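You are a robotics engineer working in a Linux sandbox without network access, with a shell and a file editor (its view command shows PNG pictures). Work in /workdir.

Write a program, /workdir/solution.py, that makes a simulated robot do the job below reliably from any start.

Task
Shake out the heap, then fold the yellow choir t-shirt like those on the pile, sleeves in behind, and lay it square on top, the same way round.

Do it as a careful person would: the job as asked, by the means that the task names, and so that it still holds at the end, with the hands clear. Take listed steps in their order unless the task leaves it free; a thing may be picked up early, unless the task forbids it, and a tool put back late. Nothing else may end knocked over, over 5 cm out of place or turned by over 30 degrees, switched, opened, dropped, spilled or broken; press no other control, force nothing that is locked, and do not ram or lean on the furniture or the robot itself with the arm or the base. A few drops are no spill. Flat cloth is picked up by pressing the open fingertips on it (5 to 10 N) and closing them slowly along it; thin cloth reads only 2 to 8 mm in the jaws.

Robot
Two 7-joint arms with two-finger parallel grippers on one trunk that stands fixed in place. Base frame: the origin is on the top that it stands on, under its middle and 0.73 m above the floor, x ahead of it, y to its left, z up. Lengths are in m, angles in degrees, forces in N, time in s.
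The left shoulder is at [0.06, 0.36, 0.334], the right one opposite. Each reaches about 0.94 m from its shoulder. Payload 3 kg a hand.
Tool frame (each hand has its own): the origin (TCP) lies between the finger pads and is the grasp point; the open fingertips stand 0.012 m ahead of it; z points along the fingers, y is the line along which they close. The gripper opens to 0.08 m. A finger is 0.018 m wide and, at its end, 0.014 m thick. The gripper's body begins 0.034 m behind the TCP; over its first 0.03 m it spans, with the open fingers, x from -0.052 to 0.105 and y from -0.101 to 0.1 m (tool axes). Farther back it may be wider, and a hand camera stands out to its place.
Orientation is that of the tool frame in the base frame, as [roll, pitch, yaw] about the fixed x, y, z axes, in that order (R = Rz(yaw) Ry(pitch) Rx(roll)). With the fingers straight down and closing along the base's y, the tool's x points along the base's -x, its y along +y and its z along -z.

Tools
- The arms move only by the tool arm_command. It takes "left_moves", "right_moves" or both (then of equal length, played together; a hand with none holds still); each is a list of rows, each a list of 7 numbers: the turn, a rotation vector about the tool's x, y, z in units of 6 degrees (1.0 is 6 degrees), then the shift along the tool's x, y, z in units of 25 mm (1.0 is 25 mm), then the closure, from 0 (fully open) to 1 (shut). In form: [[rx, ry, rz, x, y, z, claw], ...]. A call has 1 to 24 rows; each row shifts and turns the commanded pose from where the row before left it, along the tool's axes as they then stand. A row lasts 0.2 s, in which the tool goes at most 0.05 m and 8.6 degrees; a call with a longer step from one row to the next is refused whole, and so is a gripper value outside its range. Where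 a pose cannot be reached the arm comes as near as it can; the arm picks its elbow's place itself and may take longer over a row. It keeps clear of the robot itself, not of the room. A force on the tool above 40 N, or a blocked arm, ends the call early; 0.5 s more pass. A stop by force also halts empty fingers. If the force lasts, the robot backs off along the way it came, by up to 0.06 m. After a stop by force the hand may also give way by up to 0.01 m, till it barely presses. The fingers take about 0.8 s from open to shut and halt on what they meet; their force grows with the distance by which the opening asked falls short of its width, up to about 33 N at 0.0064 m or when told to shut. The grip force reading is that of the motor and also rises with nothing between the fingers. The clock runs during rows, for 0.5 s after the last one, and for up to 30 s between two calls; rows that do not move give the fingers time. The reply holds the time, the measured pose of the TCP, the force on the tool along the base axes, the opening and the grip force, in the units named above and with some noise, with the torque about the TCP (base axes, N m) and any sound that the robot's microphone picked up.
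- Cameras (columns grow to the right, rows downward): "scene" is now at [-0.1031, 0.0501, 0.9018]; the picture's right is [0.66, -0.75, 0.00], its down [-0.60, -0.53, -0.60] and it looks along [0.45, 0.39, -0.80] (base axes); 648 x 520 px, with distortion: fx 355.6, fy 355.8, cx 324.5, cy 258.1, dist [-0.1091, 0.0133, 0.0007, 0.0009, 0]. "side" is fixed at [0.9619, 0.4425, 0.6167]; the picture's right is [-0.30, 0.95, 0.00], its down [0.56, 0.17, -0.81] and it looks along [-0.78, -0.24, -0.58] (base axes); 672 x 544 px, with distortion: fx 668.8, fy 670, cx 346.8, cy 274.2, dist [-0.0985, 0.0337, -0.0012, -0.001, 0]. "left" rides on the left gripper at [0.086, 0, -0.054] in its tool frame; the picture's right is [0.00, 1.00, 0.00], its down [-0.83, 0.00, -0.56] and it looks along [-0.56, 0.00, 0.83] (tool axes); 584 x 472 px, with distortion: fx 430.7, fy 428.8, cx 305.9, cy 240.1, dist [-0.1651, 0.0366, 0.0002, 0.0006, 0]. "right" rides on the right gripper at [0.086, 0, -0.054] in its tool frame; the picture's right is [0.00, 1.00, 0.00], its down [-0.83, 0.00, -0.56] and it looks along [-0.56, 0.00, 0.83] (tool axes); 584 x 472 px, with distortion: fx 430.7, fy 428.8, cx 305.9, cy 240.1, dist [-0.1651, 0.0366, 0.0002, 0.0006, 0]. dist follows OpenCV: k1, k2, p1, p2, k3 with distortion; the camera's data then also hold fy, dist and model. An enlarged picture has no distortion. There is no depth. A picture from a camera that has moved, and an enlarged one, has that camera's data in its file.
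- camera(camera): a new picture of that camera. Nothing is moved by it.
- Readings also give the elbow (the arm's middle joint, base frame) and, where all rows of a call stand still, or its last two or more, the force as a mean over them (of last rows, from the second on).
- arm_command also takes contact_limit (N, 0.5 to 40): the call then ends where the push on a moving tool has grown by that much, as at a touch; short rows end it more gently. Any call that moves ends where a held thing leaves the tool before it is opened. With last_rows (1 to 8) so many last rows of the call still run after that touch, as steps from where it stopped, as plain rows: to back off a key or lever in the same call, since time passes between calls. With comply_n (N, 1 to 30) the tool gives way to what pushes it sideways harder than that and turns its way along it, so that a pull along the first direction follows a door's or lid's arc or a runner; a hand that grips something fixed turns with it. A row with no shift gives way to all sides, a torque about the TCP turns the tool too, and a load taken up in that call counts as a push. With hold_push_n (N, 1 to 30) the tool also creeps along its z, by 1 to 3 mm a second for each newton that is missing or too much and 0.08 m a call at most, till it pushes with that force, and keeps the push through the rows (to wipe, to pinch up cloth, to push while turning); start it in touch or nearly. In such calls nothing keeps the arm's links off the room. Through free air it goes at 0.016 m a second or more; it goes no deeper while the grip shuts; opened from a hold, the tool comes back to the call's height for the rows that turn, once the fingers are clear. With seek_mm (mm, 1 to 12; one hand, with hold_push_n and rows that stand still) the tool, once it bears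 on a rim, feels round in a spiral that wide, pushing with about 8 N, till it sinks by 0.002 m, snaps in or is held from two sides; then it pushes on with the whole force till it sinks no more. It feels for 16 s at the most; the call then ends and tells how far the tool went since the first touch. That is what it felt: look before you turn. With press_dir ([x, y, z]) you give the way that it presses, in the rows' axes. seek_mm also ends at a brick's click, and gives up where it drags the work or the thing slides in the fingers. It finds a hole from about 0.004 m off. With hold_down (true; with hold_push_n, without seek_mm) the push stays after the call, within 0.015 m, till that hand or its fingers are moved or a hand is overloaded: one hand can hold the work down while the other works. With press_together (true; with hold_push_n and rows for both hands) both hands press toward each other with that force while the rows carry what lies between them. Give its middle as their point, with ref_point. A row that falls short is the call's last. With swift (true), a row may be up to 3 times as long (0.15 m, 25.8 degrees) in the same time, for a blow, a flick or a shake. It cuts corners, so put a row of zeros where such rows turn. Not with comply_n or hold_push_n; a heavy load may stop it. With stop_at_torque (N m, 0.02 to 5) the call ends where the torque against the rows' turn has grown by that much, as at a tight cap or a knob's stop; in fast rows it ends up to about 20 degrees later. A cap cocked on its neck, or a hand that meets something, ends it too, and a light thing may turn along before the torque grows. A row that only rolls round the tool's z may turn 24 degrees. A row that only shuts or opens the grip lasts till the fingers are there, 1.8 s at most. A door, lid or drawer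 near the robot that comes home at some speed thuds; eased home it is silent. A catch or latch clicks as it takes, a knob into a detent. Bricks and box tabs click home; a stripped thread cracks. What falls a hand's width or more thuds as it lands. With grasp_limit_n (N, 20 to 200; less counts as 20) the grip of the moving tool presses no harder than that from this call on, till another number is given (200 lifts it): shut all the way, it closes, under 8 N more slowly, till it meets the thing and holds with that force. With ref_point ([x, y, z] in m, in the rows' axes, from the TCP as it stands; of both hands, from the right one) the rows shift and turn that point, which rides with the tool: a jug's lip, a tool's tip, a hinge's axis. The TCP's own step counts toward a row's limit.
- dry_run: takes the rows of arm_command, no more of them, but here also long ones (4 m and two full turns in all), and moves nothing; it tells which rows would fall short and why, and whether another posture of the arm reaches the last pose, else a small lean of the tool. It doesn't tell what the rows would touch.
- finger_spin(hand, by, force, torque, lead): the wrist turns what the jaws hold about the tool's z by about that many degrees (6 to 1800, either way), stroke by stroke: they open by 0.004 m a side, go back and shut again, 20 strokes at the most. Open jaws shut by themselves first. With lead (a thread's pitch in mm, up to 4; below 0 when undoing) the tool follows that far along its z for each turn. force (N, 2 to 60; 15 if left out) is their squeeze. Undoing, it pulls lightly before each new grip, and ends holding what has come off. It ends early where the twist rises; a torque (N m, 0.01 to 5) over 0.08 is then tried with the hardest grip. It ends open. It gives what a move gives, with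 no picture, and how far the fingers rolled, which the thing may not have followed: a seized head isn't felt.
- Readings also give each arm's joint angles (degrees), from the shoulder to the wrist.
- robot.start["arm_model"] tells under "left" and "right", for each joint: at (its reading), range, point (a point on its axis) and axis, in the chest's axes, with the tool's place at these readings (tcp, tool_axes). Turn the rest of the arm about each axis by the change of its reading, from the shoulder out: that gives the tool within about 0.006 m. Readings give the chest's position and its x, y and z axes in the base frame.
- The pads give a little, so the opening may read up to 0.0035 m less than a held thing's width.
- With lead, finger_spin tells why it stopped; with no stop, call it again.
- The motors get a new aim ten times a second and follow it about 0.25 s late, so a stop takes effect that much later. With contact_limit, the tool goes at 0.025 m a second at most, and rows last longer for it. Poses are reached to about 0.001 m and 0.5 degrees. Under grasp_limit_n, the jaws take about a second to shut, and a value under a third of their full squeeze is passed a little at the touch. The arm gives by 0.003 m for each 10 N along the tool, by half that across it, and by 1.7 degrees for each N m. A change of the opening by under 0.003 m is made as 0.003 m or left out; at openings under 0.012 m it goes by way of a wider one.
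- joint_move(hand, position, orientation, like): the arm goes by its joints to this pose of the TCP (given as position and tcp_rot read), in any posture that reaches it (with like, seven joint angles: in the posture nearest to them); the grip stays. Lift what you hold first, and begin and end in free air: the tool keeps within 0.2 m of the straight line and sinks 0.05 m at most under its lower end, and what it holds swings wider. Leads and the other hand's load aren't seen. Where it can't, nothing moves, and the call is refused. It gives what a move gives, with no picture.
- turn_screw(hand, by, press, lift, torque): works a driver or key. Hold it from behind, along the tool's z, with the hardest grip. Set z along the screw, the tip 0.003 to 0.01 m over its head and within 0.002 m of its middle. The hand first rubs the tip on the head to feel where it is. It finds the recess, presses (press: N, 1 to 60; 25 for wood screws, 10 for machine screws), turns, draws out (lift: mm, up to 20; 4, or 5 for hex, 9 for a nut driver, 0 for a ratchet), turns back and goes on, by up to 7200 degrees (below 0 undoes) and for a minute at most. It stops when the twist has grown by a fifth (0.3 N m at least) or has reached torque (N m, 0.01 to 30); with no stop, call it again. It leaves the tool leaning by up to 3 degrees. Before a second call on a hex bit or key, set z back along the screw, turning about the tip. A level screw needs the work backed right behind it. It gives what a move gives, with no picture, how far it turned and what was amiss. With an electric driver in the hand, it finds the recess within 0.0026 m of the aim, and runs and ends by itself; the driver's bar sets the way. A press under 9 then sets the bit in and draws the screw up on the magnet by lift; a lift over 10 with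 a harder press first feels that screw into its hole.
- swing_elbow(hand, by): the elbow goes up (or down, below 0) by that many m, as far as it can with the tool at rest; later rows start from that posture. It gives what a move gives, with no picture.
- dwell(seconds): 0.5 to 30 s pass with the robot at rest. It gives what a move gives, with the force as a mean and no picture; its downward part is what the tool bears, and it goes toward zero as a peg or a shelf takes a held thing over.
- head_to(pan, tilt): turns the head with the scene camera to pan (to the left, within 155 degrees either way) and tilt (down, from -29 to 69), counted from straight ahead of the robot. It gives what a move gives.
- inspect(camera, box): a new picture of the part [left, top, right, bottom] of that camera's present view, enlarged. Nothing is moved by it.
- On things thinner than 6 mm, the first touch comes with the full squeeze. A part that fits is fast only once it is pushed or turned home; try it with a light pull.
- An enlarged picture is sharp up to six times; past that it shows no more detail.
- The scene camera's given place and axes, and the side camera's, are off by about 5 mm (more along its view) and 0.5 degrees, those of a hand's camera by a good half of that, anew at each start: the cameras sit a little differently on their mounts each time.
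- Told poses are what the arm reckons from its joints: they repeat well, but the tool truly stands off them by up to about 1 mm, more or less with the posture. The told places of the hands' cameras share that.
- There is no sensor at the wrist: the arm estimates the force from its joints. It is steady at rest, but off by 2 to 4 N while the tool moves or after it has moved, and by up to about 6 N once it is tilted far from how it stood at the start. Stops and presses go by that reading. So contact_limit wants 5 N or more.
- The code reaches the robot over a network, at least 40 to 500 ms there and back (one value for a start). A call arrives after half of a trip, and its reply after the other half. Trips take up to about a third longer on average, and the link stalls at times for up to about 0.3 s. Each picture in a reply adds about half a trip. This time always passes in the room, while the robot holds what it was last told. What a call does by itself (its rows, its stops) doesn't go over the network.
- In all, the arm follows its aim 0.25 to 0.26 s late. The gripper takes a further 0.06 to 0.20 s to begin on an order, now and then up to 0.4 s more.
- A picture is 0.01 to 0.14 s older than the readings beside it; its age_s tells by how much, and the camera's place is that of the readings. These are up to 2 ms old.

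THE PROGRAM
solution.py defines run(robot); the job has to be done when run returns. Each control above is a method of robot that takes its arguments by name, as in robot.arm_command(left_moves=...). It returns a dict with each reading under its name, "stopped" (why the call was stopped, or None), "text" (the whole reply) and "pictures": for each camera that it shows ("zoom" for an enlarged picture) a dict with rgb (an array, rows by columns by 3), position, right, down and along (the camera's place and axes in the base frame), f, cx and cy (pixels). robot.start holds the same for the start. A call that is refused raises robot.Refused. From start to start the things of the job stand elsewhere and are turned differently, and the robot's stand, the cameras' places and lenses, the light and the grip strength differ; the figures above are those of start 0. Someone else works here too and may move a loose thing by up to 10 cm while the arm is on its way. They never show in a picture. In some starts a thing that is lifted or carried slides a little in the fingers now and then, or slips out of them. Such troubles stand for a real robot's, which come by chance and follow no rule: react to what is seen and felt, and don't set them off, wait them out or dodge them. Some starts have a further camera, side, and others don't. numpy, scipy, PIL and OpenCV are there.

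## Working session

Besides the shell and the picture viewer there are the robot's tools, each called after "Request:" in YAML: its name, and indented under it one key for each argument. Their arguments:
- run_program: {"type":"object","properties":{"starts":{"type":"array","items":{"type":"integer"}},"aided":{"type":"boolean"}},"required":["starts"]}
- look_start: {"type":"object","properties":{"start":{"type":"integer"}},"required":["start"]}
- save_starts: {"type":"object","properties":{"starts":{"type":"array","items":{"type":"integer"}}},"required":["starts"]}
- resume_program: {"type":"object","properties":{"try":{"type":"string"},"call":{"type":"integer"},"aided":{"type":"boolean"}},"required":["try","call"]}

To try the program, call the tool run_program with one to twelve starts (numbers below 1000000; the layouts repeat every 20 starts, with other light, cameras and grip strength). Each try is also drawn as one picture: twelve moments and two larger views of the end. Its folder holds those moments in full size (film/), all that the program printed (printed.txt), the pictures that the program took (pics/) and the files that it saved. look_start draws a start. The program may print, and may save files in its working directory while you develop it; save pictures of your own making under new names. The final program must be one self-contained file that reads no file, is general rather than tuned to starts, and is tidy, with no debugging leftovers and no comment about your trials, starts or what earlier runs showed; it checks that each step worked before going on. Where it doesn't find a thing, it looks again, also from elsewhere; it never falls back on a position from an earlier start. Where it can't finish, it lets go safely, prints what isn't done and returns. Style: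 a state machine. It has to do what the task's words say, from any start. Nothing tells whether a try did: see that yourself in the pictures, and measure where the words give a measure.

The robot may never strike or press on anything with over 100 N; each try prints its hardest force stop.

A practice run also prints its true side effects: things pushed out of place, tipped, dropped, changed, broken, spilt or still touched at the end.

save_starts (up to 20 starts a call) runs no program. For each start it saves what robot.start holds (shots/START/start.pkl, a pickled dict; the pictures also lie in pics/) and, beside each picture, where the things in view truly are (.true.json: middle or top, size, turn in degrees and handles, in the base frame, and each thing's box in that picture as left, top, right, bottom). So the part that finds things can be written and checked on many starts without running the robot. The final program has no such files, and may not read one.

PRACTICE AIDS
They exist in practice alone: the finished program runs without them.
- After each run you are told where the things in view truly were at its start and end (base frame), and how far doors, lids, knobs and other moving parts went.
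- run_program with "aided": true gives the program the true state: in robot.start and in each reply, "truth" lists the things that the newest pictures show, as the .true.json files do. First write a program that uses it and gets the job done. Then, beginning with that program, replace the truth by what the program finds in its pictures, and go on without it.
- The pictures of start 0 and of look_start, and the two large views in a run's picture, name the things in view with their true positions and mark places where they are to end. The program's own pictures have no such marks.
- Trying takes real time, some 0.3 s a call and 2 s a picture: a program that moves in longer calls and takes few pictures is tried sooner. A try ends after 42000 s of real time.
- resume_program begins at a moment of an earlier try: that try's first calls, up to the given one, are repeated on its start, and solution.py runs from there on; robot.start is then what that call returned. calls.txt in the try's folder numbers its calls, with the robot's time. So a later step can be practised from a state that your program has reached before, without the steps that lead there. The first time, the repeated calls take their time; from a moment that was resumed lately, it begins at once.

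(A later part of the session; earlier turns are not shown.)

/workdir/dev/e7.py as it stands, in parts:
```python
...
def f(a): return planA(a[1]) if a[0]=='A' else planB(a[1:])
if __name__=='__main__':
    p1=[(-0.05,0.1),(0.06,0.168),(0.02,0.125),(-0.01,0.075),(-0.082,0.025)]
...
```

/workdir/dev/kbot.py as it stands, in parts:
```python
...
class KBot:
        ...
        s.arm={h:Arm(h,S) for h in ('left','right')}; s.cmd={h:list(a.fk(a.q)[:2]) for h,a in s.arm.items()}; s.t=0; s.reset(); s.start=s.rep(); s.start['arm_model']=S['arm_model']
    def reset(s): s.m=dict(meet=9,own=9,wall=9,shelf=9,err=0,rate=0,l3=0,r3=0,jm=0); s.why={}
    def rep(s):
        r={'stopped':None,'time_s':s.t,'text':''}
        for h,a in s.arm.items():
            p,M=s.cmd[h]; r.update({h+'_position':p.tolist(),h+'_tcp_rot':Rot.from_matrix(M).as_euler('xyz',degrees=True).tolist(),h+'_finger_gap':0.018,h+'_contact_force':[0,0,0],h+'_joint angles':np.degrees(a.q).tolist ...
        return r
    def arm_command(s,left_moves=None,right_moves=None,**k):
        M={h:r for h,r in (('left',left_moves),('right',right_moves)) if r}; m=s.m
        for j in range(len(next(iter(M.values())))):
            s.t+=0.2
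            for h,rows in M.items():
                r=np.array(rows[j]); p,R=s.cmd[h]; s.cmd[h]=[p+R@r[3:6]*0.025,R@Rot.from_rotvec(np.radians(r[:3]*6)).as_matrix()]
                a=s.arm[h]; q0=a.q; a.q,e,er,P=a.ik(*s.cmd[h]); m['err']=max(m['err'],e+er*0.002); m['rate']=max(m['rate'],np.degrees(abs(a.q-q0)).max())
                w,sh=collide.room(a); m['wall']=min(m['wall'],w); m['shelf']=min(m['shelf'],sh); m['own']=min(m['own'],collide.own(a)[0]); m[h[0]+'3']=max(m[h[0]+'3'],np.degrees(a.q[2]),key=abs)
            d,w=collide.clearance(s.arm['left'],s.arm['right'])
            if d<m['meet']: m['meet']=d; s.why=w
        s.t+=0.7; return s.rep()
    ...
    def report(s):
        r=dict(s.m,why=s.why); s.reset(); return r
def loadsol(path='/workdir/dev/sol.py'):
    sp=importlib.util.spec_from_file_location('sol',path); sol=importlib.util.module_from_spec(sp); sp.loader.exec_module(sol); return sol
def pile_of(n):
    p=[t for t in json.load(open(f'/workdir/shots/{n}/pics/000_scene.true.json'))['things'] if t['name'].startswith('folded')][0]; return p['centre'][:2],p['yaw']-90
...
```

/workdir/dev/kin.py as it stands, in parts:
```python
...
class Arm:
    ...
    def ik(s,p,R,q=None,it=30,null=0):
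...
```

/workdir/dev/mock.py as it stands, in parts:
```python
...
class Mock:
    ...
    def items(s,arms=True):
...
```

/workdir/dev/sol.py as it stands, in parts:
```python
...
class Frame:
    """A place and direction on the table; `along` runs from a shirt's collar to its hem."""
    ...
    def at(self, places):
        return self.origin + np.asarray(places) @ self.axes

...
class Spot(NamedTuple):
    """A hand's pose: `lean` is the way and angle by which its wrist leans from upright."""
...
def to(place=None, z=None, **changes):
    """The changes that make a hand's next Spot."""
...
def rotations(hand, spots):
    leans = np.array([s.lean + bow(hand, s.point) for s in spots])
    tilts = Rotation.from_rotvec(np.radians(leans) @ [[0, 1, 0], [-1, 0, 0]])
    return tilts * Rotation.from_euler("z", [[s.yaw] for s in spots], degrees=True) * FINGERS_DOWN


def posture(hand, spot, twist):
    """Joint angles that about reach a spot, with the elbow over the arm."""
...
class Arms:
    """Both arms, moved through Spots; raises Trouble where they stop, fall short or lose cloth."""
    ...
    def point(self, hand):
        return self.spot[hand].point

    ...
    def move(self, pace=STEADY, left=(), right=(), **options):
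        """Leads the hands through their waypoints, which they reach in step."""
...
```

View /workdir/dev/v.png

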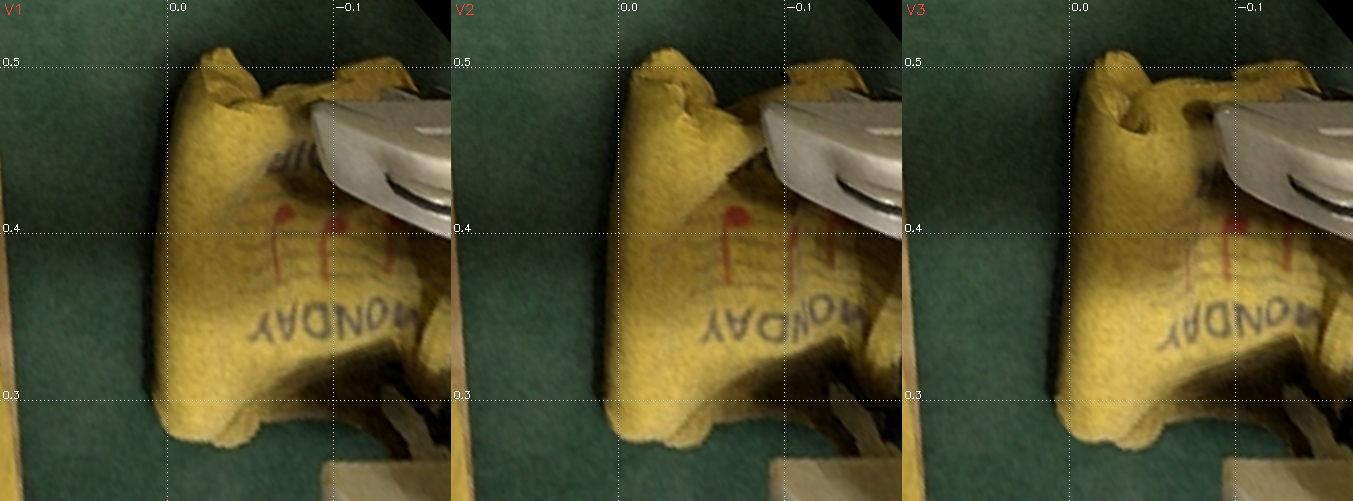

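```bash
cd /workdir/dev; cat kin.py; cat > sopt.py <<'EOF'
from kbot import *
from multiprocessing import Pool
import time
sol=loadsol(); to=sol.to
PATH=[(-0.13,0.33),(-0.075,0.23),(-0.01,0.14),(0.04,0.15),(0.095,0.2),(0.065,0.135),(0.005,0.088),(-0.066,0.028)]
_B={}
def trial(n,p,verbose=False):
    if n not in _B: _B[n]=KBot(n)
    b=_B[n]; pile=sol.Frame(*pile_of(n)); F=sol.Frame((0.38,-0.10),0); V={'left':0.103,'right':p.get('vr',-0.072)}
    b.start=b.rep(); arms=sol.Arms(b); arms.holding=set()
    yaw={'left':-180,'right':180}
    for h in V:
        sp=sol.Spot(np.r_[F.at((-0.085,V[h])),0.03],yaw[h],np.array([24.*(h=='left'),0]),0.0); R=sol.rotations(h,[sp])[0].as_matrix(); a=b.arm[h]
        a.q=a.ik(sp.point,R,q=np.radians(sol.posture(h,sp,p['t'+h[0]])),it=80)[0]; b.cmd[h]=[sp.point,R]; arms.spot[h]=sp
    b.reset()
    arms.move(**{h:[to(arms.point(h),0.38)] for h in V})
    W={h:[] for h in V}
    for k,(u,z) in enumerate(PATH):
        s=np.interp(u,[-0.066,0.095],[0,1])
        for h in V:
            al,sl=[p[h[0]+c+'0']*(1-s)+p[h[0]+c+'1']*s for c in 'as']
            W[h].append(to(pile.at((u,V[h])),0.048+z,yaw=pile.angle+yaw[h]+p.get('y'+h[0],0)*s,lean=al*pile.along-sl*pile.across))
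    for k in range(len(PATH)):
        arms.move(sol.STEADY,**{h:[W[h][k]] for h in V})
        if verbose: r=b.report(); print(PATH[k],{k:round(float(v),3) if k!='why' else v for k,v in r.items()},np.degrees(b.arm['left'].q).round(),np.degrees(b.arm['right'].q).round())
    return b.report()
def cost(r): return min(r['meet'],r['own']-0.01,r['wall'],r['shelf']-0.03,0.05)-3*r['err']-0.001*max(r['rate']-20,0)
P0=dict(tl=0,tr=0,la0=20,la1=20,ls0=0,ls1=0,ra0=0,ra1=0,rs0=30,rs1=45)
if __name__=='__main__':
    t=time.time()
    for n in range(20):
        r=trial(n,P0); print(n,np.round(pile_of(n)[0],3),pile_of(n)[1],{k:round(float(v),3) if k!='why' else v for k,v in r.items()})
    print(time.time()-t)
EOF
python3 sopt.py
```

```text
import pickle, numpy as np
from scipy.spatial.transform import Rotation as Rot
S0=pickle.load(open('/workdir/shots/0/start.pkl','rb'))
def rod(a,t):
    x,y,z=a; c,s=np.cos(t),np.sin(t); C=1-c
    return np.array([[c+x*x*C,x*y*C-z*s,x*z*C+y*s],[y*x*C+z*s,c+y*y*C,y*z*C-x*s],[z*x*C-y*s,z*y*C+x*s,c+z*z*C]])
class Arm:
    def __init__(s,h,start=S0):
        m=start['arm_model'][h]; s.h=h
        s.q0=np.radians(m['at']); s.lim=np.radians(m['range'])
        s.pt=np.array(m['point'])+[0,0,0.334]; s.ax=np.array(m['axis'],float); s.ax/=np.linalg.norm(s.ax,axis=1)[:,None]
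        s.tcp=np.array(m['tcp'])+[0,0,0.334]; s.R0=Rot.from_euler('xyz',start[h+'_tcp_rot'],degrees=True).as_matrix()
        s.q=s.q0.copy()
    def fk(s,q):
        R=np.eye(3); t=np.zeros(3); P=[];A=[]
        for i in range(7):
            P.append(R@s.pt[i]+t); A.append(R@s.ax[i])
            Ri=rod(s.ax[i],q[i]-s.q0[i]); t=t+R@(s.pt[i]-Ri@s.pt[i]); R=R@Ri
        return R@s.tcp+t,R@s.R0,np.array(P),np.array(A)
    def ik(s,p,R,q=None,it=30,null=0):
        q=(s.q if q is None else q).copy()
        for k in range(it):
            x,M,P,A=s.fk(q); e=np.r_[p-x,0.3*Rot.from_matrix(R@M.T).as_rotvec()]; J=np.vstack([np.cross(A,x-P).T,0.3*A.T]); w=np.ones(7)
            if np.abs(e).max()<1e-4: break
            for _ in range(3):
                Jw=J*w; dq=w*(Jw.T@np.linalg.solve(Jw@Jw.T+1e-4*np.eye(6),e))
                bad=((q+dq>s.lim[:,1])|(q+dq<s.lim[:,0]))&(w>0.5)
                if not bad.any(): break
                w[bad]=0.01
            m=np.abs(dq).max()
            if m>0.1: dq*=0.1/m
            q=np.clip(q+dq,s.lim[:,0],s.lim[:,1])
        x,M,P,A=s.fk(q)
        return q,np.linalg.norm(p-x),np.degrees(Rot.from_matrix(R@M.T).magnitude()),P
0 [0.306 0.203] 5.0 {'meet': 0.022, 'own': 0.099, 'wall': 0.064, 'shelf': 0.125, 'err': 0.0, 'rate': 22.715, 'l3': 11.983, 'r3': -26.058, 'jm': 0.0, 'why': (5, 6)}
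1 [0.349 0.22 ] 8.0 {'meet': 0.022, 'own': 0.099, 'wall': 0.064, 'shelf': 0.131, 'err': 0.0, 'rate': 19.161, 'l3': 11.998, 'r3': 15.396, 'jm': 0.0, 'why': (5, 6)}
2 [0.319 0.236] -5.0 {'meet': 0.019, 'own': 0.1, 'wall': 0.064, 'shelf': 0.128, 'err': 0.0, 'rate': 20.618, 'l3': 11.965, 'r3': 35.704, 'jm': 0.0, 'why': (1, 5)}
3 [0.376 0.177] 4.0 {'meet': 0.022, 'own': 0.099, 'wall': 0.064, 'shelf': 0.131, 'err': 0.0, 'rate': 24.441, 'l3': 11.964, 'r3': -33.065, 'jm': 0.0, 'why': (5, 6)}
4 [0.32  0.184] 6.0 {'meet': 0.022, 'own': 0.1, 'wall': 0.063, 'shelf': 0.126, 'err': 0.0, 'rate': 21.17, 'l3': 11.992, 'r3': -40.325, 'jm': 0.0, 'why': (5, 6)}
5 [0.333 0.164] -22.0 {'meet': -0.035, 'own': 0.099, 'wall': 0.064, 'shelf': 0.121, 'err': 0.0, 'rate': 55.677, 'l3': 12.411, 'r3': 42.528, 'jm': 0.0, 'why': (5, 6)}
6 [0.359 0.227] 10.0 {'meet': 0.022, 'own': 0.099, 'wall': 0.063, 'shelf': 0.132, 'err': 0.0, 'rate': 19.264, 'l3': 11.95, 'r3': 14.741, 'jm': 0.0, 'why': (5, 6)}
7 [0.328 0.175] 18.0 {'meet': 0.022, 'own': 0.099, 'wall': 0.063, 'shelf': 0.131, 'err': 0.0, 'rate': 23.316, 'l3': 12.018, 'r3': 49.204, 'jm': 0.0, 'why': (5, 6)}
8 [0.335 0.221] 8.0 {'meet': 0.022, 'own': 0.1, 'wall': 0.064, 'shelf': 0.131, 'err': 0.0, 'rate': 19.843, 'l3': 11.991, 'r3': 16.665, 'jm': 0.0, 'why': (5, 6)}
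9 [0.344 0.186] 9.0 {'meet': 0.022, 'own': 0.099, 'wall': 0.064, 'shelf': 0.131, 'err': 0.0, 'rate': 36.958, 'l3': 11.974, 'r3': -46.703, 'jm': 0.0, 'why': (5, 6)}
10 [0.298 0.225] 3.0 {'meet': 0.022, 'own': 0.1, 'wall': 0.064, 'shelf': 0.126, 'err': 0.0, 'rate': 21.41, 'l3': 11.981, 'r3': 32.793, 'jm': 0.0, 'why': (5, 6)}
11 [0.342 0.219] 6.0 {'meet': 0.022, 'own': 0.1, 'wall': 0.064, 'shelf': 0.131, 'err': 0.0, 'rate': 21.402, 'l3': 12.02, 'r3': 38.985, 'jm': 0.0, 'why': (5, 6)}
12 [0.324 0.22 ] -15.0 {'meet': 0.022, 'own': 0.1, 'wall': 0.064, 'shelf': 0.127, 'err': 0.0, 'rate': 19.61, 'l3': 11.984, 'r3': 32.337, 'jm': 0.0, 'why': (5, 6)}
13 [0.319 0.182] -22.0 {'meet': -0.036, 'own': 0.1, 'wall': 0.064, 'shelf': 0.121, 'err': 0.0, 'rate': 47.637, 'l3': 12.324, 'r3': 50.449, 'jm': 0.0, 'why': (5, 6)}
14 [0.34  0.219] -10.0 {'meet': 0.022, 'own': 0.1, 'wall': 0.064, 'shelf': 0.129, 'err': 0.0, 'rate': 18.874, 'l3': 11.959, 'r3': 28.897, 'jm': 0.0, 'why': (5, 6)}
15 [0.324 0.203] 13.0 {'meet': 0.022, 'own': 0.099, 'wall': 0.063, 'shelf': 0.131, 'err': 0.0, 'rate': 28.149, 'l3': 11.983, 'r3': 45.707, 'jm': 0.0, 'why': (5, 6)}
16 [0.326 0.176] -12.0 {'meet': 0.022, 'own': 0.099, 'wall': 0.063, 'shelf': 0.122, 'err': 0.0, 'rate': 19.72, 'l3': 11.96, 'r3': 49.477, 'jm': 0.0, 'why': (5, 6)}
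17 [0.336 0.208] -13.0 {'meet': 0.022, 'own': 0.099, 'wall': 0.064, 'shelf': 0.128, 'err': 0.0, 'rate': 18.526, 'l3': 12.012, 'r3': 26.339, 'jm': 0.0, 'why': (5, 6)}
18 [0.285 0.187] -5.0 {'meet': 0.022, 'own': 0.1, 'wall': 0.064, 'shelf': 0.113, 'err': 0.0, 'rate': 29.936, 'l3': 12.007, 'r3': 31.533, 'jm': 0.0, 'why': (5, 6)}
19 [0.295 0.196] -10.0 {'meet': 0.022, 'own': 0.099, 'wall': 0.064, 'shelf': 0.117, 'err': 0.0, 'rate': 19.83, 'l3': 11.992, 'r3': 31.949, 'jm': 0.0, 'why': (5, 6)}
3.649726390838623
```

```bash
cd /workdir/dev; cat > /tmp/t.py <<'EOF'
import sys; sys.path.insert(0,'/workdir/dev')
from sopt import *
for n in (13,9,2): print(n); trial(n,P0,True)
N=[13,5,2,10,7,9,18,3,12,15]
S=dict(tl=10,tr=10,la0=5,la1=5,ls0=0,ls1=10,ra0=5,ra1=5,rs0=8,rs1=6)
lim=dict(la0=(5,26),la1=(0,40),ls0=(-10,10),ls1=(-10,30),ra0=(-15,15),ra1=(-20,25),rs0=(0,30),rs1=(20,60),tl=(-20,30),tr=(-30,30))
def ev(p): c=[cost(trial(n,p)) for n in N]; return min(c)+0.2*np.mean(c)
rng=np.random.default_rng(0); best=dict(P0); bv=ev(best)
with Pool(2) as pool:
    for it in range(45):
        C=[{k:float(np.clip(round(v+rng.normal()*S[k]*(rng.random()<0.5)),*lim[k])) for k,v in best.items()} for _ in range(4)]
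        E=pool.map(ev,C)
        if max(E)>bv: bv=max(E); best=C[int(np.argmax(E))]
print(bv,best)
for n in range(20):
    r=trial(n,best); print(n,{k:round(float(v),3) if k!='why' else v for k,v in r.items()})
EOF
python3 /tmp/t.py
```

```text
13
(-0.13, 0.33) {'meet': 0.022, 'own': 0.1, 'wall': 0.064, 'shelf': 0.121, 'err': 0.0, 'rate': 18.371, 'l3': 12.324, 'r3': 29.498, 'jm': 0.0, 'why': (5, 6)} [  33.   -6.   11.  117.    8.   88. -160.] [  44.  -32.   29.  150.   25.   30. -103.]
(-0.075, 0.23) {'meet': 0.026, 'own': 0.195, 'wall': 0.122, 'shelf': 0.181, 'err': 0.0, 'rate': 7.809, 'l3': 10.356, 'r3': 41.03, 'jm': 0.0, 'why': (8, 9)} [  30.   -5.    9.  130.    6.   74. -166.] [ 33. -10.  41. 148.  15.  10. -97.]
(-0.01, 0.14) {'meet': 0.007, 'own': 0.174, 'wall': 0.229, 'shelf': 0.291, 'err': 0.0, 'rate': 47.637, 'l3': 7.384, 'r3': 50.449, 'jm': 0.0, 'why': (5, 6)} [  27.    1.    5.  138.    4.   61. -173.] [ 43.  18.  20. 128. -86.   1. -12.]
(0.04, 0.15) {'meet': 0.007, 'own': 0.245, 'wall': 0.247, 'shelf': 0.322, 'err': 0.0, 'rate': 4.996, 'l3': 3.424, 'r3': 18.83, 'jm': 0.0, 'why': (5, 6)} [  24.   -1.    2.  138.    1.   62. -177.] [ 45.  23.  19. 118. -94.   2.  -5.]
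(0.095, 0.2) {'meet': 0.022, 'own': 0.25, 'wall': 0.221, 'shelf': 0.328, 'err': 0.0, 'rate': 5.524, 'l3': -1.5, 'r3': 20.139, 'jm': 0.0, 'why': (5, 6)} [  20.   -6.   -2.  136.   -1.   70. -183.] [ 45.  25.  20. 111. -83.   3. -16.]
(0.065, 0.135) {'meet': 0.001, 'own': 0.244, 'wall': 0.237, 'shelf': 0.332, 'err': 0.0, 'rate': 11.264, 'l3': -0.581, 'r3': 17.207, 'jm': 0.0, 'why': (5, 6)} [  22.    1.    0.  139.    0.   60. -180.] [  47.   29.   17.  111. -105.    2.    6.]
(0.005, 0.088) {'meet': -0.02, 'own': 0.243, 'wall': 0.256, 'shelf': 0.332, 'err': 0.0, 'rate': 4.409, 'l3': 4.002, 'r3': 18.657, 'jm': 0.0, 'why': (5, 6)} [  26.    7.    4.  139.    3.   53. -174.] [  45.   27.   19.  119. -114.    3.   14.]
(-0.066, 0.028) {'meet': -0.036, 'own': 0.244, 'wall': 0.266, 'shelf': 0.332, 'err': 0.0, 'rate': 3.687, 'l3': 7.667, 'r3': 21.538, 'jm': 0.0, 'why': (5, 6)} [  31.   18.    8.  137.    4.   45. -167.] [  42.   29.   22.  127. -123.    6.   22.]
9
(-0.13, 0.33) {'meet': 0.022, 'own': 0.099, 'wall': 0.064, 'shelf': 0.131, 'err': 0.0, 'rate': 20.169, 'l3': 11.974, 'r3': 0.803, 'jm': 0.0, 'why': (5, 6)} [  26.   -1.    4.  111.   13.   86. -144.] [  55.  -26.    0.  145.   31.   42. -153.]
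(-0.075, 0.23) {'meet': 0.026, 'own': 0.244, 'wall': 0.188, 'shelf': 0.184, 'err': 0.0, 'rate': 6.067, 'l3': 3.596, 'r3': 1.411, 'jm': 0.0, 'why': (8, 9)} [  24.   -2.    2.  127.   12.   72. -151.] [  62.   -9.    1.  144.   43.   26. -162.]
(-0.01, 0.14) {'meet': 0.026, 'own': 0.254, 'wall': 0.232, 'shelf': 0.278, 'err': 0.0, 'rate': 11.464, 'l3': 1.178, 'r3': 4.419, 'jm': 0.0, 'why': (8, 9)} [  21.    1.   -1.  138.   11.   59. -158.] [  66.   11.    4.  134.   76.   16. -190.]
(0.04, 0.15) {'meet': 0.026, 'own': 0.24, 'wall': 0.232, 'shelf': 0.313, 'err': 0.0, 'rate': 3.83, 'l3': -3.716, 'r3': 6.385, 'jm': 0.0, 'why': (8, 9)} [  18.   -4.   -4.  142.    9.   60. -162.] [  66.   15.    6.  126.   82.   15. -193.]
(0.095, 0.2) {'meet': 0.026, 'own': 0.236, 'wall': 0.187, 'shelf': 0.317, 'err': 0.0, 'rate': 4.39, 'l3': -7.107, 'r3': 6.954, 'jm': 0.0, 'why': (8, 9)} [  14.  -12.   -7.  143.    5.   68. -166.] [  68.   16.    7.  119.   79.   16. -187.]
(0.065, 0.135) {'meet': 0.026, 'own': 0.232, 'wall': 0.209, 'shelf': 0.321, 'err': 0.0, 'rate': 6.516, 'l3': -6.248, 'r3': 8.098, 'jm': 0.0, 'why': (8, 9)} [  17.   -3.   -5.  144.    8.   58. -165.] [  66.   20.    8.  121.   89.   15. -200.]
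(0.005, 0.088) {'meet': 0.026, 'own': 0.238, 'wall': 0.252, 'shelf': 0.324, 'err': 0.0, 'rate': 4.971, 'l3': -3.483, 'r3': 7.607, 'jm': 0.0, 'why': (8, 9)} [  20.    7.   -2.  141.   12.   51. -161.] [  65.   20.    7.  128.   91.   14. -206.]
(-0.066, 0.028) {'meet': 0.026, 'own': 0.254, 'wall': 0.177, 'shelf': 0.325, 'err': 0.0, 'rate': 36.958, 'l3': 2.118, 'r3': -46.703, 'jm': 0.0, 'why': (8, 9)} [  24.   20.    2.  134.   15.   44. -157.] [ 114.   31.  -47.  135.  104.   34. -209.]
2
(-0.13, 0.33) {'meet': 0.022, 'own': 0.1, 'wall': 0.064, 'shelf': 0.128, 'err': 0.0, 'rate': 20.618, 'l3': 11.965, 'r3': 16.92, 'jm': 0.0, 'why': (5, 6)} [  27.  -10.    5.  121.   10.   87. -155.] [  52.  -22.   17.  143.   28.   31. -127.]
(-0.075, 0.23) {'meet': 0.026, 'own': 0.238, 'wall': 0.176, 'shelf': 0.21, 'err': 0.0, 'rate': 6.841, 'l3': 4.512, 'r3': 20.282, 'jm': 0.0, 'why': (8, 9)} [  24.   -9.    3.  135.    8.   73. -162.] [  53.   -3.   20.  141.   29.   14. -128.]
(-0.01, 0.14) {'meet': 0.026, 'own': 0.234, 'wall': 0.212, 'shelf': 0.299, 'err': 0.0, 'rate': 8.014, 'l3': 1.396, 'r3': 27.837, 'jm': 0.0, 'why': (8, 9)} [  21.   -3.   -1.  143.    6.   59. -169.] [  50.   20.   28.  131.   39.   -4. -141.]
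(0.04, 0.15) {'meet': 0.026, 'own': 0.227, 'wall': 0.218, 'shelf': 0.327, 'err': 0.0, 'rate': 4.222, 'l3': -4.484, 'r3': 27.89, 'jm': 0.0, 'why': (8, 9)} [  18.   -6.   -4.  145.    3.   61. -173.] [  52.   26.   28.  122.   38.   -6. -141.]
(0.095, 0.2) {'meet': 0.02, 'own': 0.228, 'wall': 0.186, 'shelf': 0.333, 'err': 0.0, 'rate': 4.984, 'l3': -8.064, 'r3': 24.928, 'jm': 0.0, 'why': (1, 5)} [  14.  -12.   -8.  143.   -1.   69. -178.] [  58.   27.   22.  113.   36.   -3. -138.]
(0.065, 0.135) {'meet': 0.019, 'own': 0.222, 'wall': 0.204, 'shelf': 0.338, 'err': 0.0, 'rate': 5.364, 'l3': -7.202, 'r3': 29.885, 'jm': 0.0, 'why': (1, 5)} [  16.   -5.   -6.  146.    1.   59. -176.] [  51.   32.   30.  117.   37.  -10. -143.]
(0.005, 0.088) {'meet': 0.026, 'own': 0.223, 'wall': 0.245, 'shelf': 0.338, 'err': 0.0, 'rate': 4.881, 'l3': -4.279, 'r3': 33.63, 'jm': 0.0, 'why': (8, 9)} [  20.    3.   -2.  145.    6.   51. -171.] [  45.   32.   34.  127.   37.  -13. -145.]
(-0.066, 0.028) {'meet': 0.026, 'own': 0.231, 'wall': 0.261, 'shelf': 0.339, 'err': 0.0, 'rate': 4.075, 'l3': 2.279, 'r3': 35.704, 'jm': 0.0, 'why': (8, 9)} [  25.   15.    2.  141.   10.   43. -166.] [  41.   34.   36.  136.   36.  -17. -146.]
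0.03180944391720049 {'tl': 13.0, 'tr': 7.0, 'la0': 26.0, 'la1': 36.0, 'ls0': 0.0, 'ls1': -10.0, 'ra0': -12.0, 'ra1': 12.0, 'rs0': 15.0, 'rs1': 33.0}
0 {'meet': 0.028, 'own': 0.099, 'wall': 0.064, 'shelf': 0.129, 'err': 0.0, 'rate': 21.834, 'l3': 21.244, 'r3': 50.036, 'jm': 0.0, 'why': (8, 9)}
1 {'meet': 0.028, 'own': 0.099, 'wall': 0.064, 'shelf': 0.131, 'err': 0.0, 'rate': 18.388, 'l3': 21.028, 'r3': 40.742, 'jm': 0.0, 'why': (8, 9)}
2 {'meet': 0.028, 'own': 0.1, 'wall': 0.064, 'shelf': 0.13, 'err': 0.0, 'rate': 19.621, 'l3': 21.342, 'r3': 50.567, 'jm': 0.0, 'why': (8, 9)}
3 {'meet': 0.028, 'own': 0.1, 'wall': 0.064, 'shelf': 0.131, 'err': 0.0, 'rate': 16.602, 'l3': 20.972, 'r3': 37.798, 'jm': 0.0, 'why': (8, 9)}
4 {'meet': 0.028, 'own': 0.1, 'wall': 0.063, 'shelf': 0.131, 'err': 0.0, 'rate': 20.284, 'l3': 21.186, 'r3': 44.661, 'jm': 0.0, 'why': (8, 9)}
5 {'meet': 0.028, 'own': 0.099, 'wall': 0.064, 'shelf': 0.13, 'err': 0.0, 'rate': 17.382, 'l3': 22.904, 'r3': 53.936, 'jm': 0.0, 'why': (8, 9)}
6 {'meet': 0.028, 'own': 0.099, 'wall': 0.063, 'shelf': 0.131, 'err': 0.0, 'rate': 18.529, 'l3': 20.895, 'r3': 37.585, 'jm': 0.0, 'why': (8, 9)}
7 {'meet': 0.028, 'own': 0.099, 'wall': 0.064, 'shelf': 0.131, 'err': 0.0, 'rate': 20.913, 'l3': 20.908, 'r3': 20.07, 'jm': 0.0, 'why': (8, 9)}
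8 {'meet': 0.028, 'own': 0.1, 'wall': 0.064, 'shelf': 0.131, 'err': 0.0, 'rate': 19.074, 'l3': 21.07, 'r3': 42.843, 'jm': 0.0, 'why': (8, 9)}
9 {'meet': 0.028, 'own': 0.099, 'wall': 0.064, 'shelf': 0.131, 'err': 0.0, 'rate': 19.366, 'l3': 20.996, 'r3': 35.096, 'jm': 0.0, 'why': (8, 9)}
10 {'meet': 0.028, 'own': 0.1, 'wall': 0.064, 'shelf': 0.13, 'err': 0.0, 'rate': 20.594, 'l3': 21.281, 'r3': 51.653, 'jm': 0.0, 'why': (8, 9)}
11 {'meet': 0.028, 'own': 0.1, 'wall': 0.064, 'shelf': 0.131, 'err': 0.0, 'rate': 18.499, 'l3': 21.108, 'r3': 44.044, 'jm': 0.0, 'why': (8, 9)}
12 {'meet': 0.028, 'own': 0.1, 'wall': 0.064, 'shelf': 0.131, 'err': 0.0, 'rate': 18.379, 'l3': 21.838, 'r3': 50.835, 'jm': 0.0, 'why': (5, 6)}
13 {'meet': 0.027, 'own': 0.1, 'wall': 0.064, 'shelf': 0.13, 'err': 0.0, 'rate': 17.03, 'l3': 22.767, 'r3': 56.517, 'jm': 0.0, 'why': (5, 6)}
14 {'meet': 0.028, 'own': 0.1, 'wall': 0.064, 'shelf': 0.13, 'err': 0.0, 'rate': 17.724, 'l3': 21.48, 'r3': 50.414, 'jm': 0.0, 'why': (8, 9)}
15 {'meet': 0.028, 'own': 0.099, 'wall': 0.063, 'shelf': 0.131, 'err': 0.0, 'rate': 19.464, 'l3': 21.004, 'r3': 34.762, 'jm': 0.0, 'why': (8, 9)}
16 {'meet': 0.028, 'own': 0.099, 'wall': 0.063, 'shelf': 0.131, 'err': 0.0, 'rate': 18.35, 'l3': 21.851, 'r3': 55.344, 'jm': 0.0, 'why': (8, 9)}
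17 {'meet': 0.028, 'own': 0.099, 'wall': 0.064, 'shelf': 0.13, 'err': 0.0, 'rate': 17.326, 'l3': 21.72, 'r3': 51.432, 'jm': 0.0, 'why': (8, 9)}
18 {'meet': 0.028, 'own': 0.1, 'wall': 0.064, 'shelf': 0.124, 'err': 0.0, 'rate': 21.242, 'l3': 21.802, 'r3': 57.303, 'jm': 0.0, 'why': (8, 9)}
19 {'meet': 0.028, 'own': 0.099, 'wall': 0.064, 'shelf': 0.127, 'err': 0.0, 'rate': 18.696, 'l3': 21.917, 'r3': 55.252, 'jm': 0.0, 'why': (8, 9)}
```

```bash
cd /workdir/dev; sed -i "s/rate=0,l3=0,r3=0,jm=0)/rate=0,l3=0,r3=0,jm=0,q6=99)/; s/w,sh=collide.room(a); m\['wall'\]=min(m\['wall'\],w); m\['shelf'\]=min(m\['shelf'\],sh); m\['own'\]=min(m\['own'\],collide.own(a)\[0\]); m\[h/m['q6']=min(m['q6'],np.degrees(a.q[5])); &/" kbot.py; cat > /tmp/t.py <<'EOF'
import sys,itertools; sys.path.insert(0,'/workdir/dev')
from sopt import *
def ev(p):
    R=[trial(n,p) for n in range(20)]; f=lambda k,g:g((round(float(r[k]),3),n) for n,r in enumerate(R))
    return f"meet {f('meet',min)} {R[f('meet',min)[1]]['why']} q6 {f('q6',min)} rate {f('rate',max)} r3 {f('r3',max)} wall {f('wall',min)} err {f('err',max)}"
C=[dict(P0,tl=10,tr=tr,la0=24,la1=la,ra0=ra,ra1=ra1,rs0=a,rs1=b) for tr,la,(ra,ra1),(a,b) in itertools.product((-15,5),(30,),((0,0),(0,10)),((0,20),(0,30),(10,25),(10,35)))]
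with Pool(2) as pool:
    for p,r in zip(C,pool.map(ev,C)): print([p[k] for k in ('tr','la1','ra0','ra1','rs0','rs1')],r)
EOF
python3 /tmp/t.py
```

```text
[-15, 30, 0, 0, 0, 20] meet (-0.047, 13) (5, 6) q6 (10.237, 7) rate (22.123, 0) r3 (34.525, 13) wall (0.064, 4) err (0.0, 19)
[-15, 30, 0, 0, 0, 30] meet (-0.047, 13) (5, 6) q6 (10.237, 7) rate (22.123, 0) r3 (34.512, 13) wall (0.064, 4) err (0.0, 19)
[-15, 30, 0, 0, 10, 25] meet (-0.022, 13) (5, 6) q6 (9.931, 18) rate (22.123, 0) r3 (37.182, 13) wall (0.064, 4) err (0.0, 19)
[-15, 30, 0, 0, 10, 35] meet (-0.022, 13) (5, 6) q6 (2.187, 18) rate (22.123, 0) r3 (37.092, 13) wall (0.064, 4) err (0.0, 19)
[-15, 30, 0, 10, 0, 20] meet (-0.047, 13) (5, 6) q6 (10.237, 7) rate (22.123, 0) r3 (34.791, 18) wall (0.064, 4) err (0.0, 19)
[-15, 30, 0, 10, 0, 30] meet (-0.047, 13) (5, 6) q6 (10.237, 7) rate (22.123, 0) r3 (39.442, 18) wall (0.064, 4) err (0.0, 19)
[-15, 30, 0, 10, 10, 25] meet (-0.022, 13) (5, 6) q6 (9.264, 18) rate (22.123, 0) r3 (36.896, 13) wall (0.064, 4) err (0.0, 19)
[-15, 30, 0, 10, 10, 35] meet (-0.022, 13) (5, 6) q6 (2.812, 5) rate (22.123, 0) r3 (41.622, 18) wall (0.064, 4) err (0.0, 19)
[5, 30, 0, 0, 0, 20] meet (-0.047, 13) (5, 6) q6 (10.237, 7) rate (22.123, 0) r3 (34.966, 13) wall (0.063, 4) err (0.0, 19)
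[5, 30, 0, 0, 0, 30] meet (-0.047, 13) (5, 6) q6 (10.237, 7) rate (22.123, 0) r3 (34.953, 13) wall (0.063, 4) err (0.0, 19)
[5, 30, 0, 0, 10, 25] meet (-0.022, 13) (5, 6) q6 (9.977, 18) rate (22.123, 0) r3 (37.659, 13) wall (0.063, 4) err (0.0, 19)
[5, 30, 0, 0, 10, 35] meet (-0.022, 13) (5, 6) q6 (2.207, 18) rate (22.123, 0) r3 (37.57, 13) wall (0.063, 4) err (0.0, 19)
[5, 30, 0, 10, 0, 20] meet (-0.047, 13) (5, 6) q6 (10.237, 7) rate (22.123, 0) r3 (35.229, 18) wall (0.063, 4) err (0.0, 19)
[5, 30, 0, 10, 0, 30] meet (-0.047, 13) (5, 6) q6 (10.237, 7) rate (22.123, 0) r3 (39.822, 18) wall (0.063, 4) err (0.0, 19)
[5, 30, 0, 10, 10, 25] meet (-0.022, 13) (5, 6) q6 (9.287, 18) rate (22.123, 0) r3 (37.371, 13) wall (0.063, 4) err (0.0, 19)
[5, 30, 0, 10, 10, 35] meet (-0.022, 13) (5, 6) q6 (2.833, 5) rate (22.123, 0) r3 (41.957, 18) wall (0.063, 4) err (0.0, 19)
```

```bash
cd /workdir/dev; sed -i 's/lean=al\*pile.along-sl\*pile.across/lean=(al,-sl)/; s/def cost(r): return min(/def cost(r): return -0.002*max(14-r["q6"],0)+min(/' sopt.py; cat > /tmp/t.py <<'EOF'
import sys; sys.path.insert(0,'/workdir/dev')
from sopt import *
N=[13,5,2,10,7,9,18,3,12,15]
S=dict(tl=10,tr=10,la0=5,la1=5,ls0=5,ls1=10,ra0=5,ra1=5,rs0=8,rs1=6)
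lim=dict(la0=(5,26),la1=(0,34),ls0=(-12,10),ls1=(-12,30),ra0=(-15,15),ra1=(-20,25),rs0=(0,30),rs1=(10,60),tl=(-20,30),tr=(-30,30))
def ev(p): c=[cost(trial(n,p)) for n in N]; return min(c)+0.2*np.mean(c)
def show(p):
    R=[trial(n,p) for n in range(20)]; f=lambda k,g:g((round(float(r[k]),3),n) for n,r in enumerate(R))
    print(p,f"meet {f('meet',min)} {R[f('meet',min)[1]]['why']} q6 {f('q6',min)} rate {f('rate',max)} r3 {f('r3',max)} wall {f('wall',min)} err {f('err',max)}")
rng=np.random.default_rng(0); best=dict(tl=10,tr=0,la0=24,la1=30,ls0=0,ls1=0,ra0=-10,ra1=10,rs0=10,rs1=22); bv=ev(best); show(best)
with Pool(2) as pool:
    for it in range(45):
        C=[{k:float(np.clip(round(v+rng.normal()*S[k]*(rng.random()<0.4)),*lim[k])) for k,v in best.items()} for _ in range(4)]
        E=pool.map(ev,C)
        if max(E)>bv: bv=max(E); best=C[int(np.argmax(E))]
print(bv); show(best); trial(13,best,True); trial(2,best,True)
EOF
python3 /tmp/t.py
```

```text
{'tl': 10, 'tr': 0, 'la0': 24, 'la1': 30, 'ls0': 0, 'ls1': 0, 'ra0': -10, 'ra1': 10, 'rs0': 10, 'rs1': 22} meet (-0.015, 5) (5, 6) q6 (3.335, 7) rate (22.053, 18) r3 (48.634, 13) wall (0.063, 4) err (0.0, 19)
0.019163838487965944
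{'tl': 5.0, 'tr': 13.0, 'la0': 26.0, 'la1': 29.0, 'ls0': 5.0, 'ls1': -12.0, 'ra0': -15.0, 'ra1': -3.0, 'rs0': 8.0, 'rs1': 26.0} meet (0.023, 12) (5, 6) q6 (10.074, 7) rate (20.606, 18) r3 (53.633, 13) wall (0.062, 4) err (0.0, 19)
(-0.13, 0.33) {'meet': 0.024, 'own': 0.099, 'wall': 0.064, 'shelf': 0.131, 'err': 0.0, 'rate': 17.743, 'l3': 16.708, 'r3': 38.597, 'jm': 0.0, 'q6': 10.31, 'why': (5, 6)} [  26.   -4.   15.  114.   14.   93. -163.] [ 34. -28.  39. 138.   7.  52. -91.]
(-0.075, 0.23) {'meet': 0.028, 'own': 0.214, 'wall': 0.123, 'shelf': 0.21, 'err': 0.0, 'rate': 9.158, 'l3': 14.427, 'r3': 51.652, 'jm': 0.0, 'q6': 36.799, 'why': (5, 6)} [  24.   -2.   13.  127.   12.   80. -170.] [ 22.  -8.  52. 136. -10.  37. -76.]
(-0.01, 0.14) {'meet': 0.037, 'own': 0.212, 'wall': 0.237, 'shelf': 0.294, 'err': 0.0, 'rate': 12.569, 'l3': 11.301, 'r3': 53.633, 'jm': 0.0, 'q6': 26.772, 'why': (8, 9)} [  19.    4.    8.  135.   14.   66. -183.] [ 26.  20.  45. 128. -44.  27. -54.]
(0.04, 0.15) {'meet': 0.031, 'own': 0.238, 'wall': 0.253, 'shelf': 0.32, 'err': 0.0, 'rate': 4.507, 'l3': 6.615, 'r3': 45.041, 'jm': 0.0, 'q6': 24.524, 'why': (8, 9)} [  15.    2.    5.  136.   16.   68. -191.] [ 26.  27.  45. 120. -43.  25. -57.]
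(0.095, 0.2) {'meet': 0.026, 'own': 0.264, 'wall': 0.242, 'shelf': 0.326, 'err': 0.0, 'rate': 5.134, 'l3': 2.596, 'r3': 50.333, 'jm': 0.0, 'q6': 25.314, 'why': (8, 9)} [  10.   -2.    0.  132.   17.   77. -199.] [ 23.  32.  50. 110. -36.  26. -65.]
(0.065, 0.135) {'meet': 0.027, 'own': 0.264, 'wall': 0.252, 'shelf': 0.33, 'err': 0.0, 'rate': 5.307, 'l3': 2.965, 'r3': 46.48, 'jm': 0.0, 'q6': 21.634, 'why': (8, 9)} [  13.    4.    3.  136.   17.   67. -196.] [ 28.  32.  42. 115. -44.  22. -58.]
(0.005, 0.088) {'meet': 0.031, 'own': 0.239, 'wall': 0.26, 'shelf': 0.329, 'err': 0.0, 'rate': 5.42, 'l3': 7.182, 'r3': 38.414, 'jm': 0.0, 'q6': 21.186, 'why': (8, 9)} [  19.   10.    7.  137.   15.   58. -187.] [ 34.  27.  35. 124. -52.  21. -48.]
(-0.066, 0.028) {'meet': 0.038, 'own': 0.216, 'wall': 0.27, 'shelf': 0.329, 'err': 0.0, 'rate': 5.043, 'l3': 10.087, 'r3': 31.614, 'jm': 0.0, 'q6': 21.704, 'why': (8, 9)} [  26.   20.   10.  133.   10.   52. -173.] [ 42.  26.  26. 131. -65.  24. -33.]
(-0.13, 0.33) {'meet': 0.024, 'own': 0.099, 'wall': 0.063, 'shelf': 0.132, 'err': 0.0, 'rate': 19.072, 'l3': 15.424, 'r3': 33.907, 'jm': 0.0, 'q6': 10.326, 'why': (5, 6)} [  22.   -5.   10.  115.   10.   95. -155.] [  36.  -19.   34.  133.   -1.   50. -104.]
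(-0.075, 0.23) {'meet': 0.033, 'own': 0.234, 'wall': 0.168, 'shelf': 0.236, 'err': 0.0, 'rate': 8.616, 'l3': 8.85, 'r3': 41.7, 'jm': 0.0, 'q6': 39.064, 'why': (5, 6)} [  20.   -4.    7.  129.    8.   81. -161.] [ 32.   1.  42. 130. -20.  39. -87.]
(-0.01, 0.14) {'meet': 0.045, 'own': 0.236, 'wall': 0.232, 'shelf': 0.302, 'err': 0.0, 'rate': 7.423, 'l3': 5.54, 'r3': 41.165, 'jm': 0.0, 'q6': 28.103, 'why': (8, 9)} [  15.    0.    2.  139.   10.   67. -173.] [ 37.  22.  36. 122. -40.  28. -73.]
(0.04, 0.15) {'meet': 0.04, 'own': 0.248, 'wall': 0.241, 'shelf': 0.327, 'err': 0.0, 'rate': 4.466, 'l3': -1.814, 'r3': 36.807, 'jm': 0.0, 'q6': 25.785, 'why': (8, 9)} [  11.   -2.   -2.  140.   11.   69. -182.] [ 37.  29.  37. 114. -38.  26. -75.]
(0.095, 0.2) {'meet': 0.037, 'own': 0.252, 'wall': 0.217, 'shelf': 0.334, 'err': 0.0, 'rate': 5.261, 'l3': -6.731, 'r3': 41.684, 'jm': 0.0, 'q6': 26.523, 'why': (8, 9)} [   7.   -6.   -7.  137.   11.   79. -190.] [ 36.  33.  42. 104. -32.  28. -81.]
(0.065, 0.135) {'meet': 0.038, 'own': 0.247, 'wall': 0.232, 'shelf': 0.338, 'err': 0.0, 'rate': 5.6, 'l3': -5.325, 'r3': 38.562, 'jm': 0.0, 'q6': 22.856, 'why': (8, 9)} [   9.    0.   -4.  141.   12.   68. -187.] [ 39.  34.  35. 109. -39.  23. -75.]
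(0.005, 0.088) {'meet': 0.041, 'own': 0.245, 'wall': 0.255, 'shelf': 0.335, 'err': 0.0, 'rate': 5.061, 'l3': -1.362, 'r3': 31.714, 'jm': 0.0, 'q6': 22.331, 'why': (8, 9)} [  15.    7.    1.  141.   11.   59. -177.] [ 43.  30.  28. 118. -46.  22. -68.]
(-0.066, 0.028) {'meet': 0.046, 'own': 0.239, 'wall': 0.266, 'shelf': 0.334, 'err': 0.0, 'rate': 4.588, 'l3': 4.844, 'r3': 25.292, 'jm': 0.0, 'q6': 22.394, 'why': (8, 9)} [  22.   18.    5.  136.    7.   52. -164.] [ 50.  28.  20. 126. -58.  23. -56.]
```

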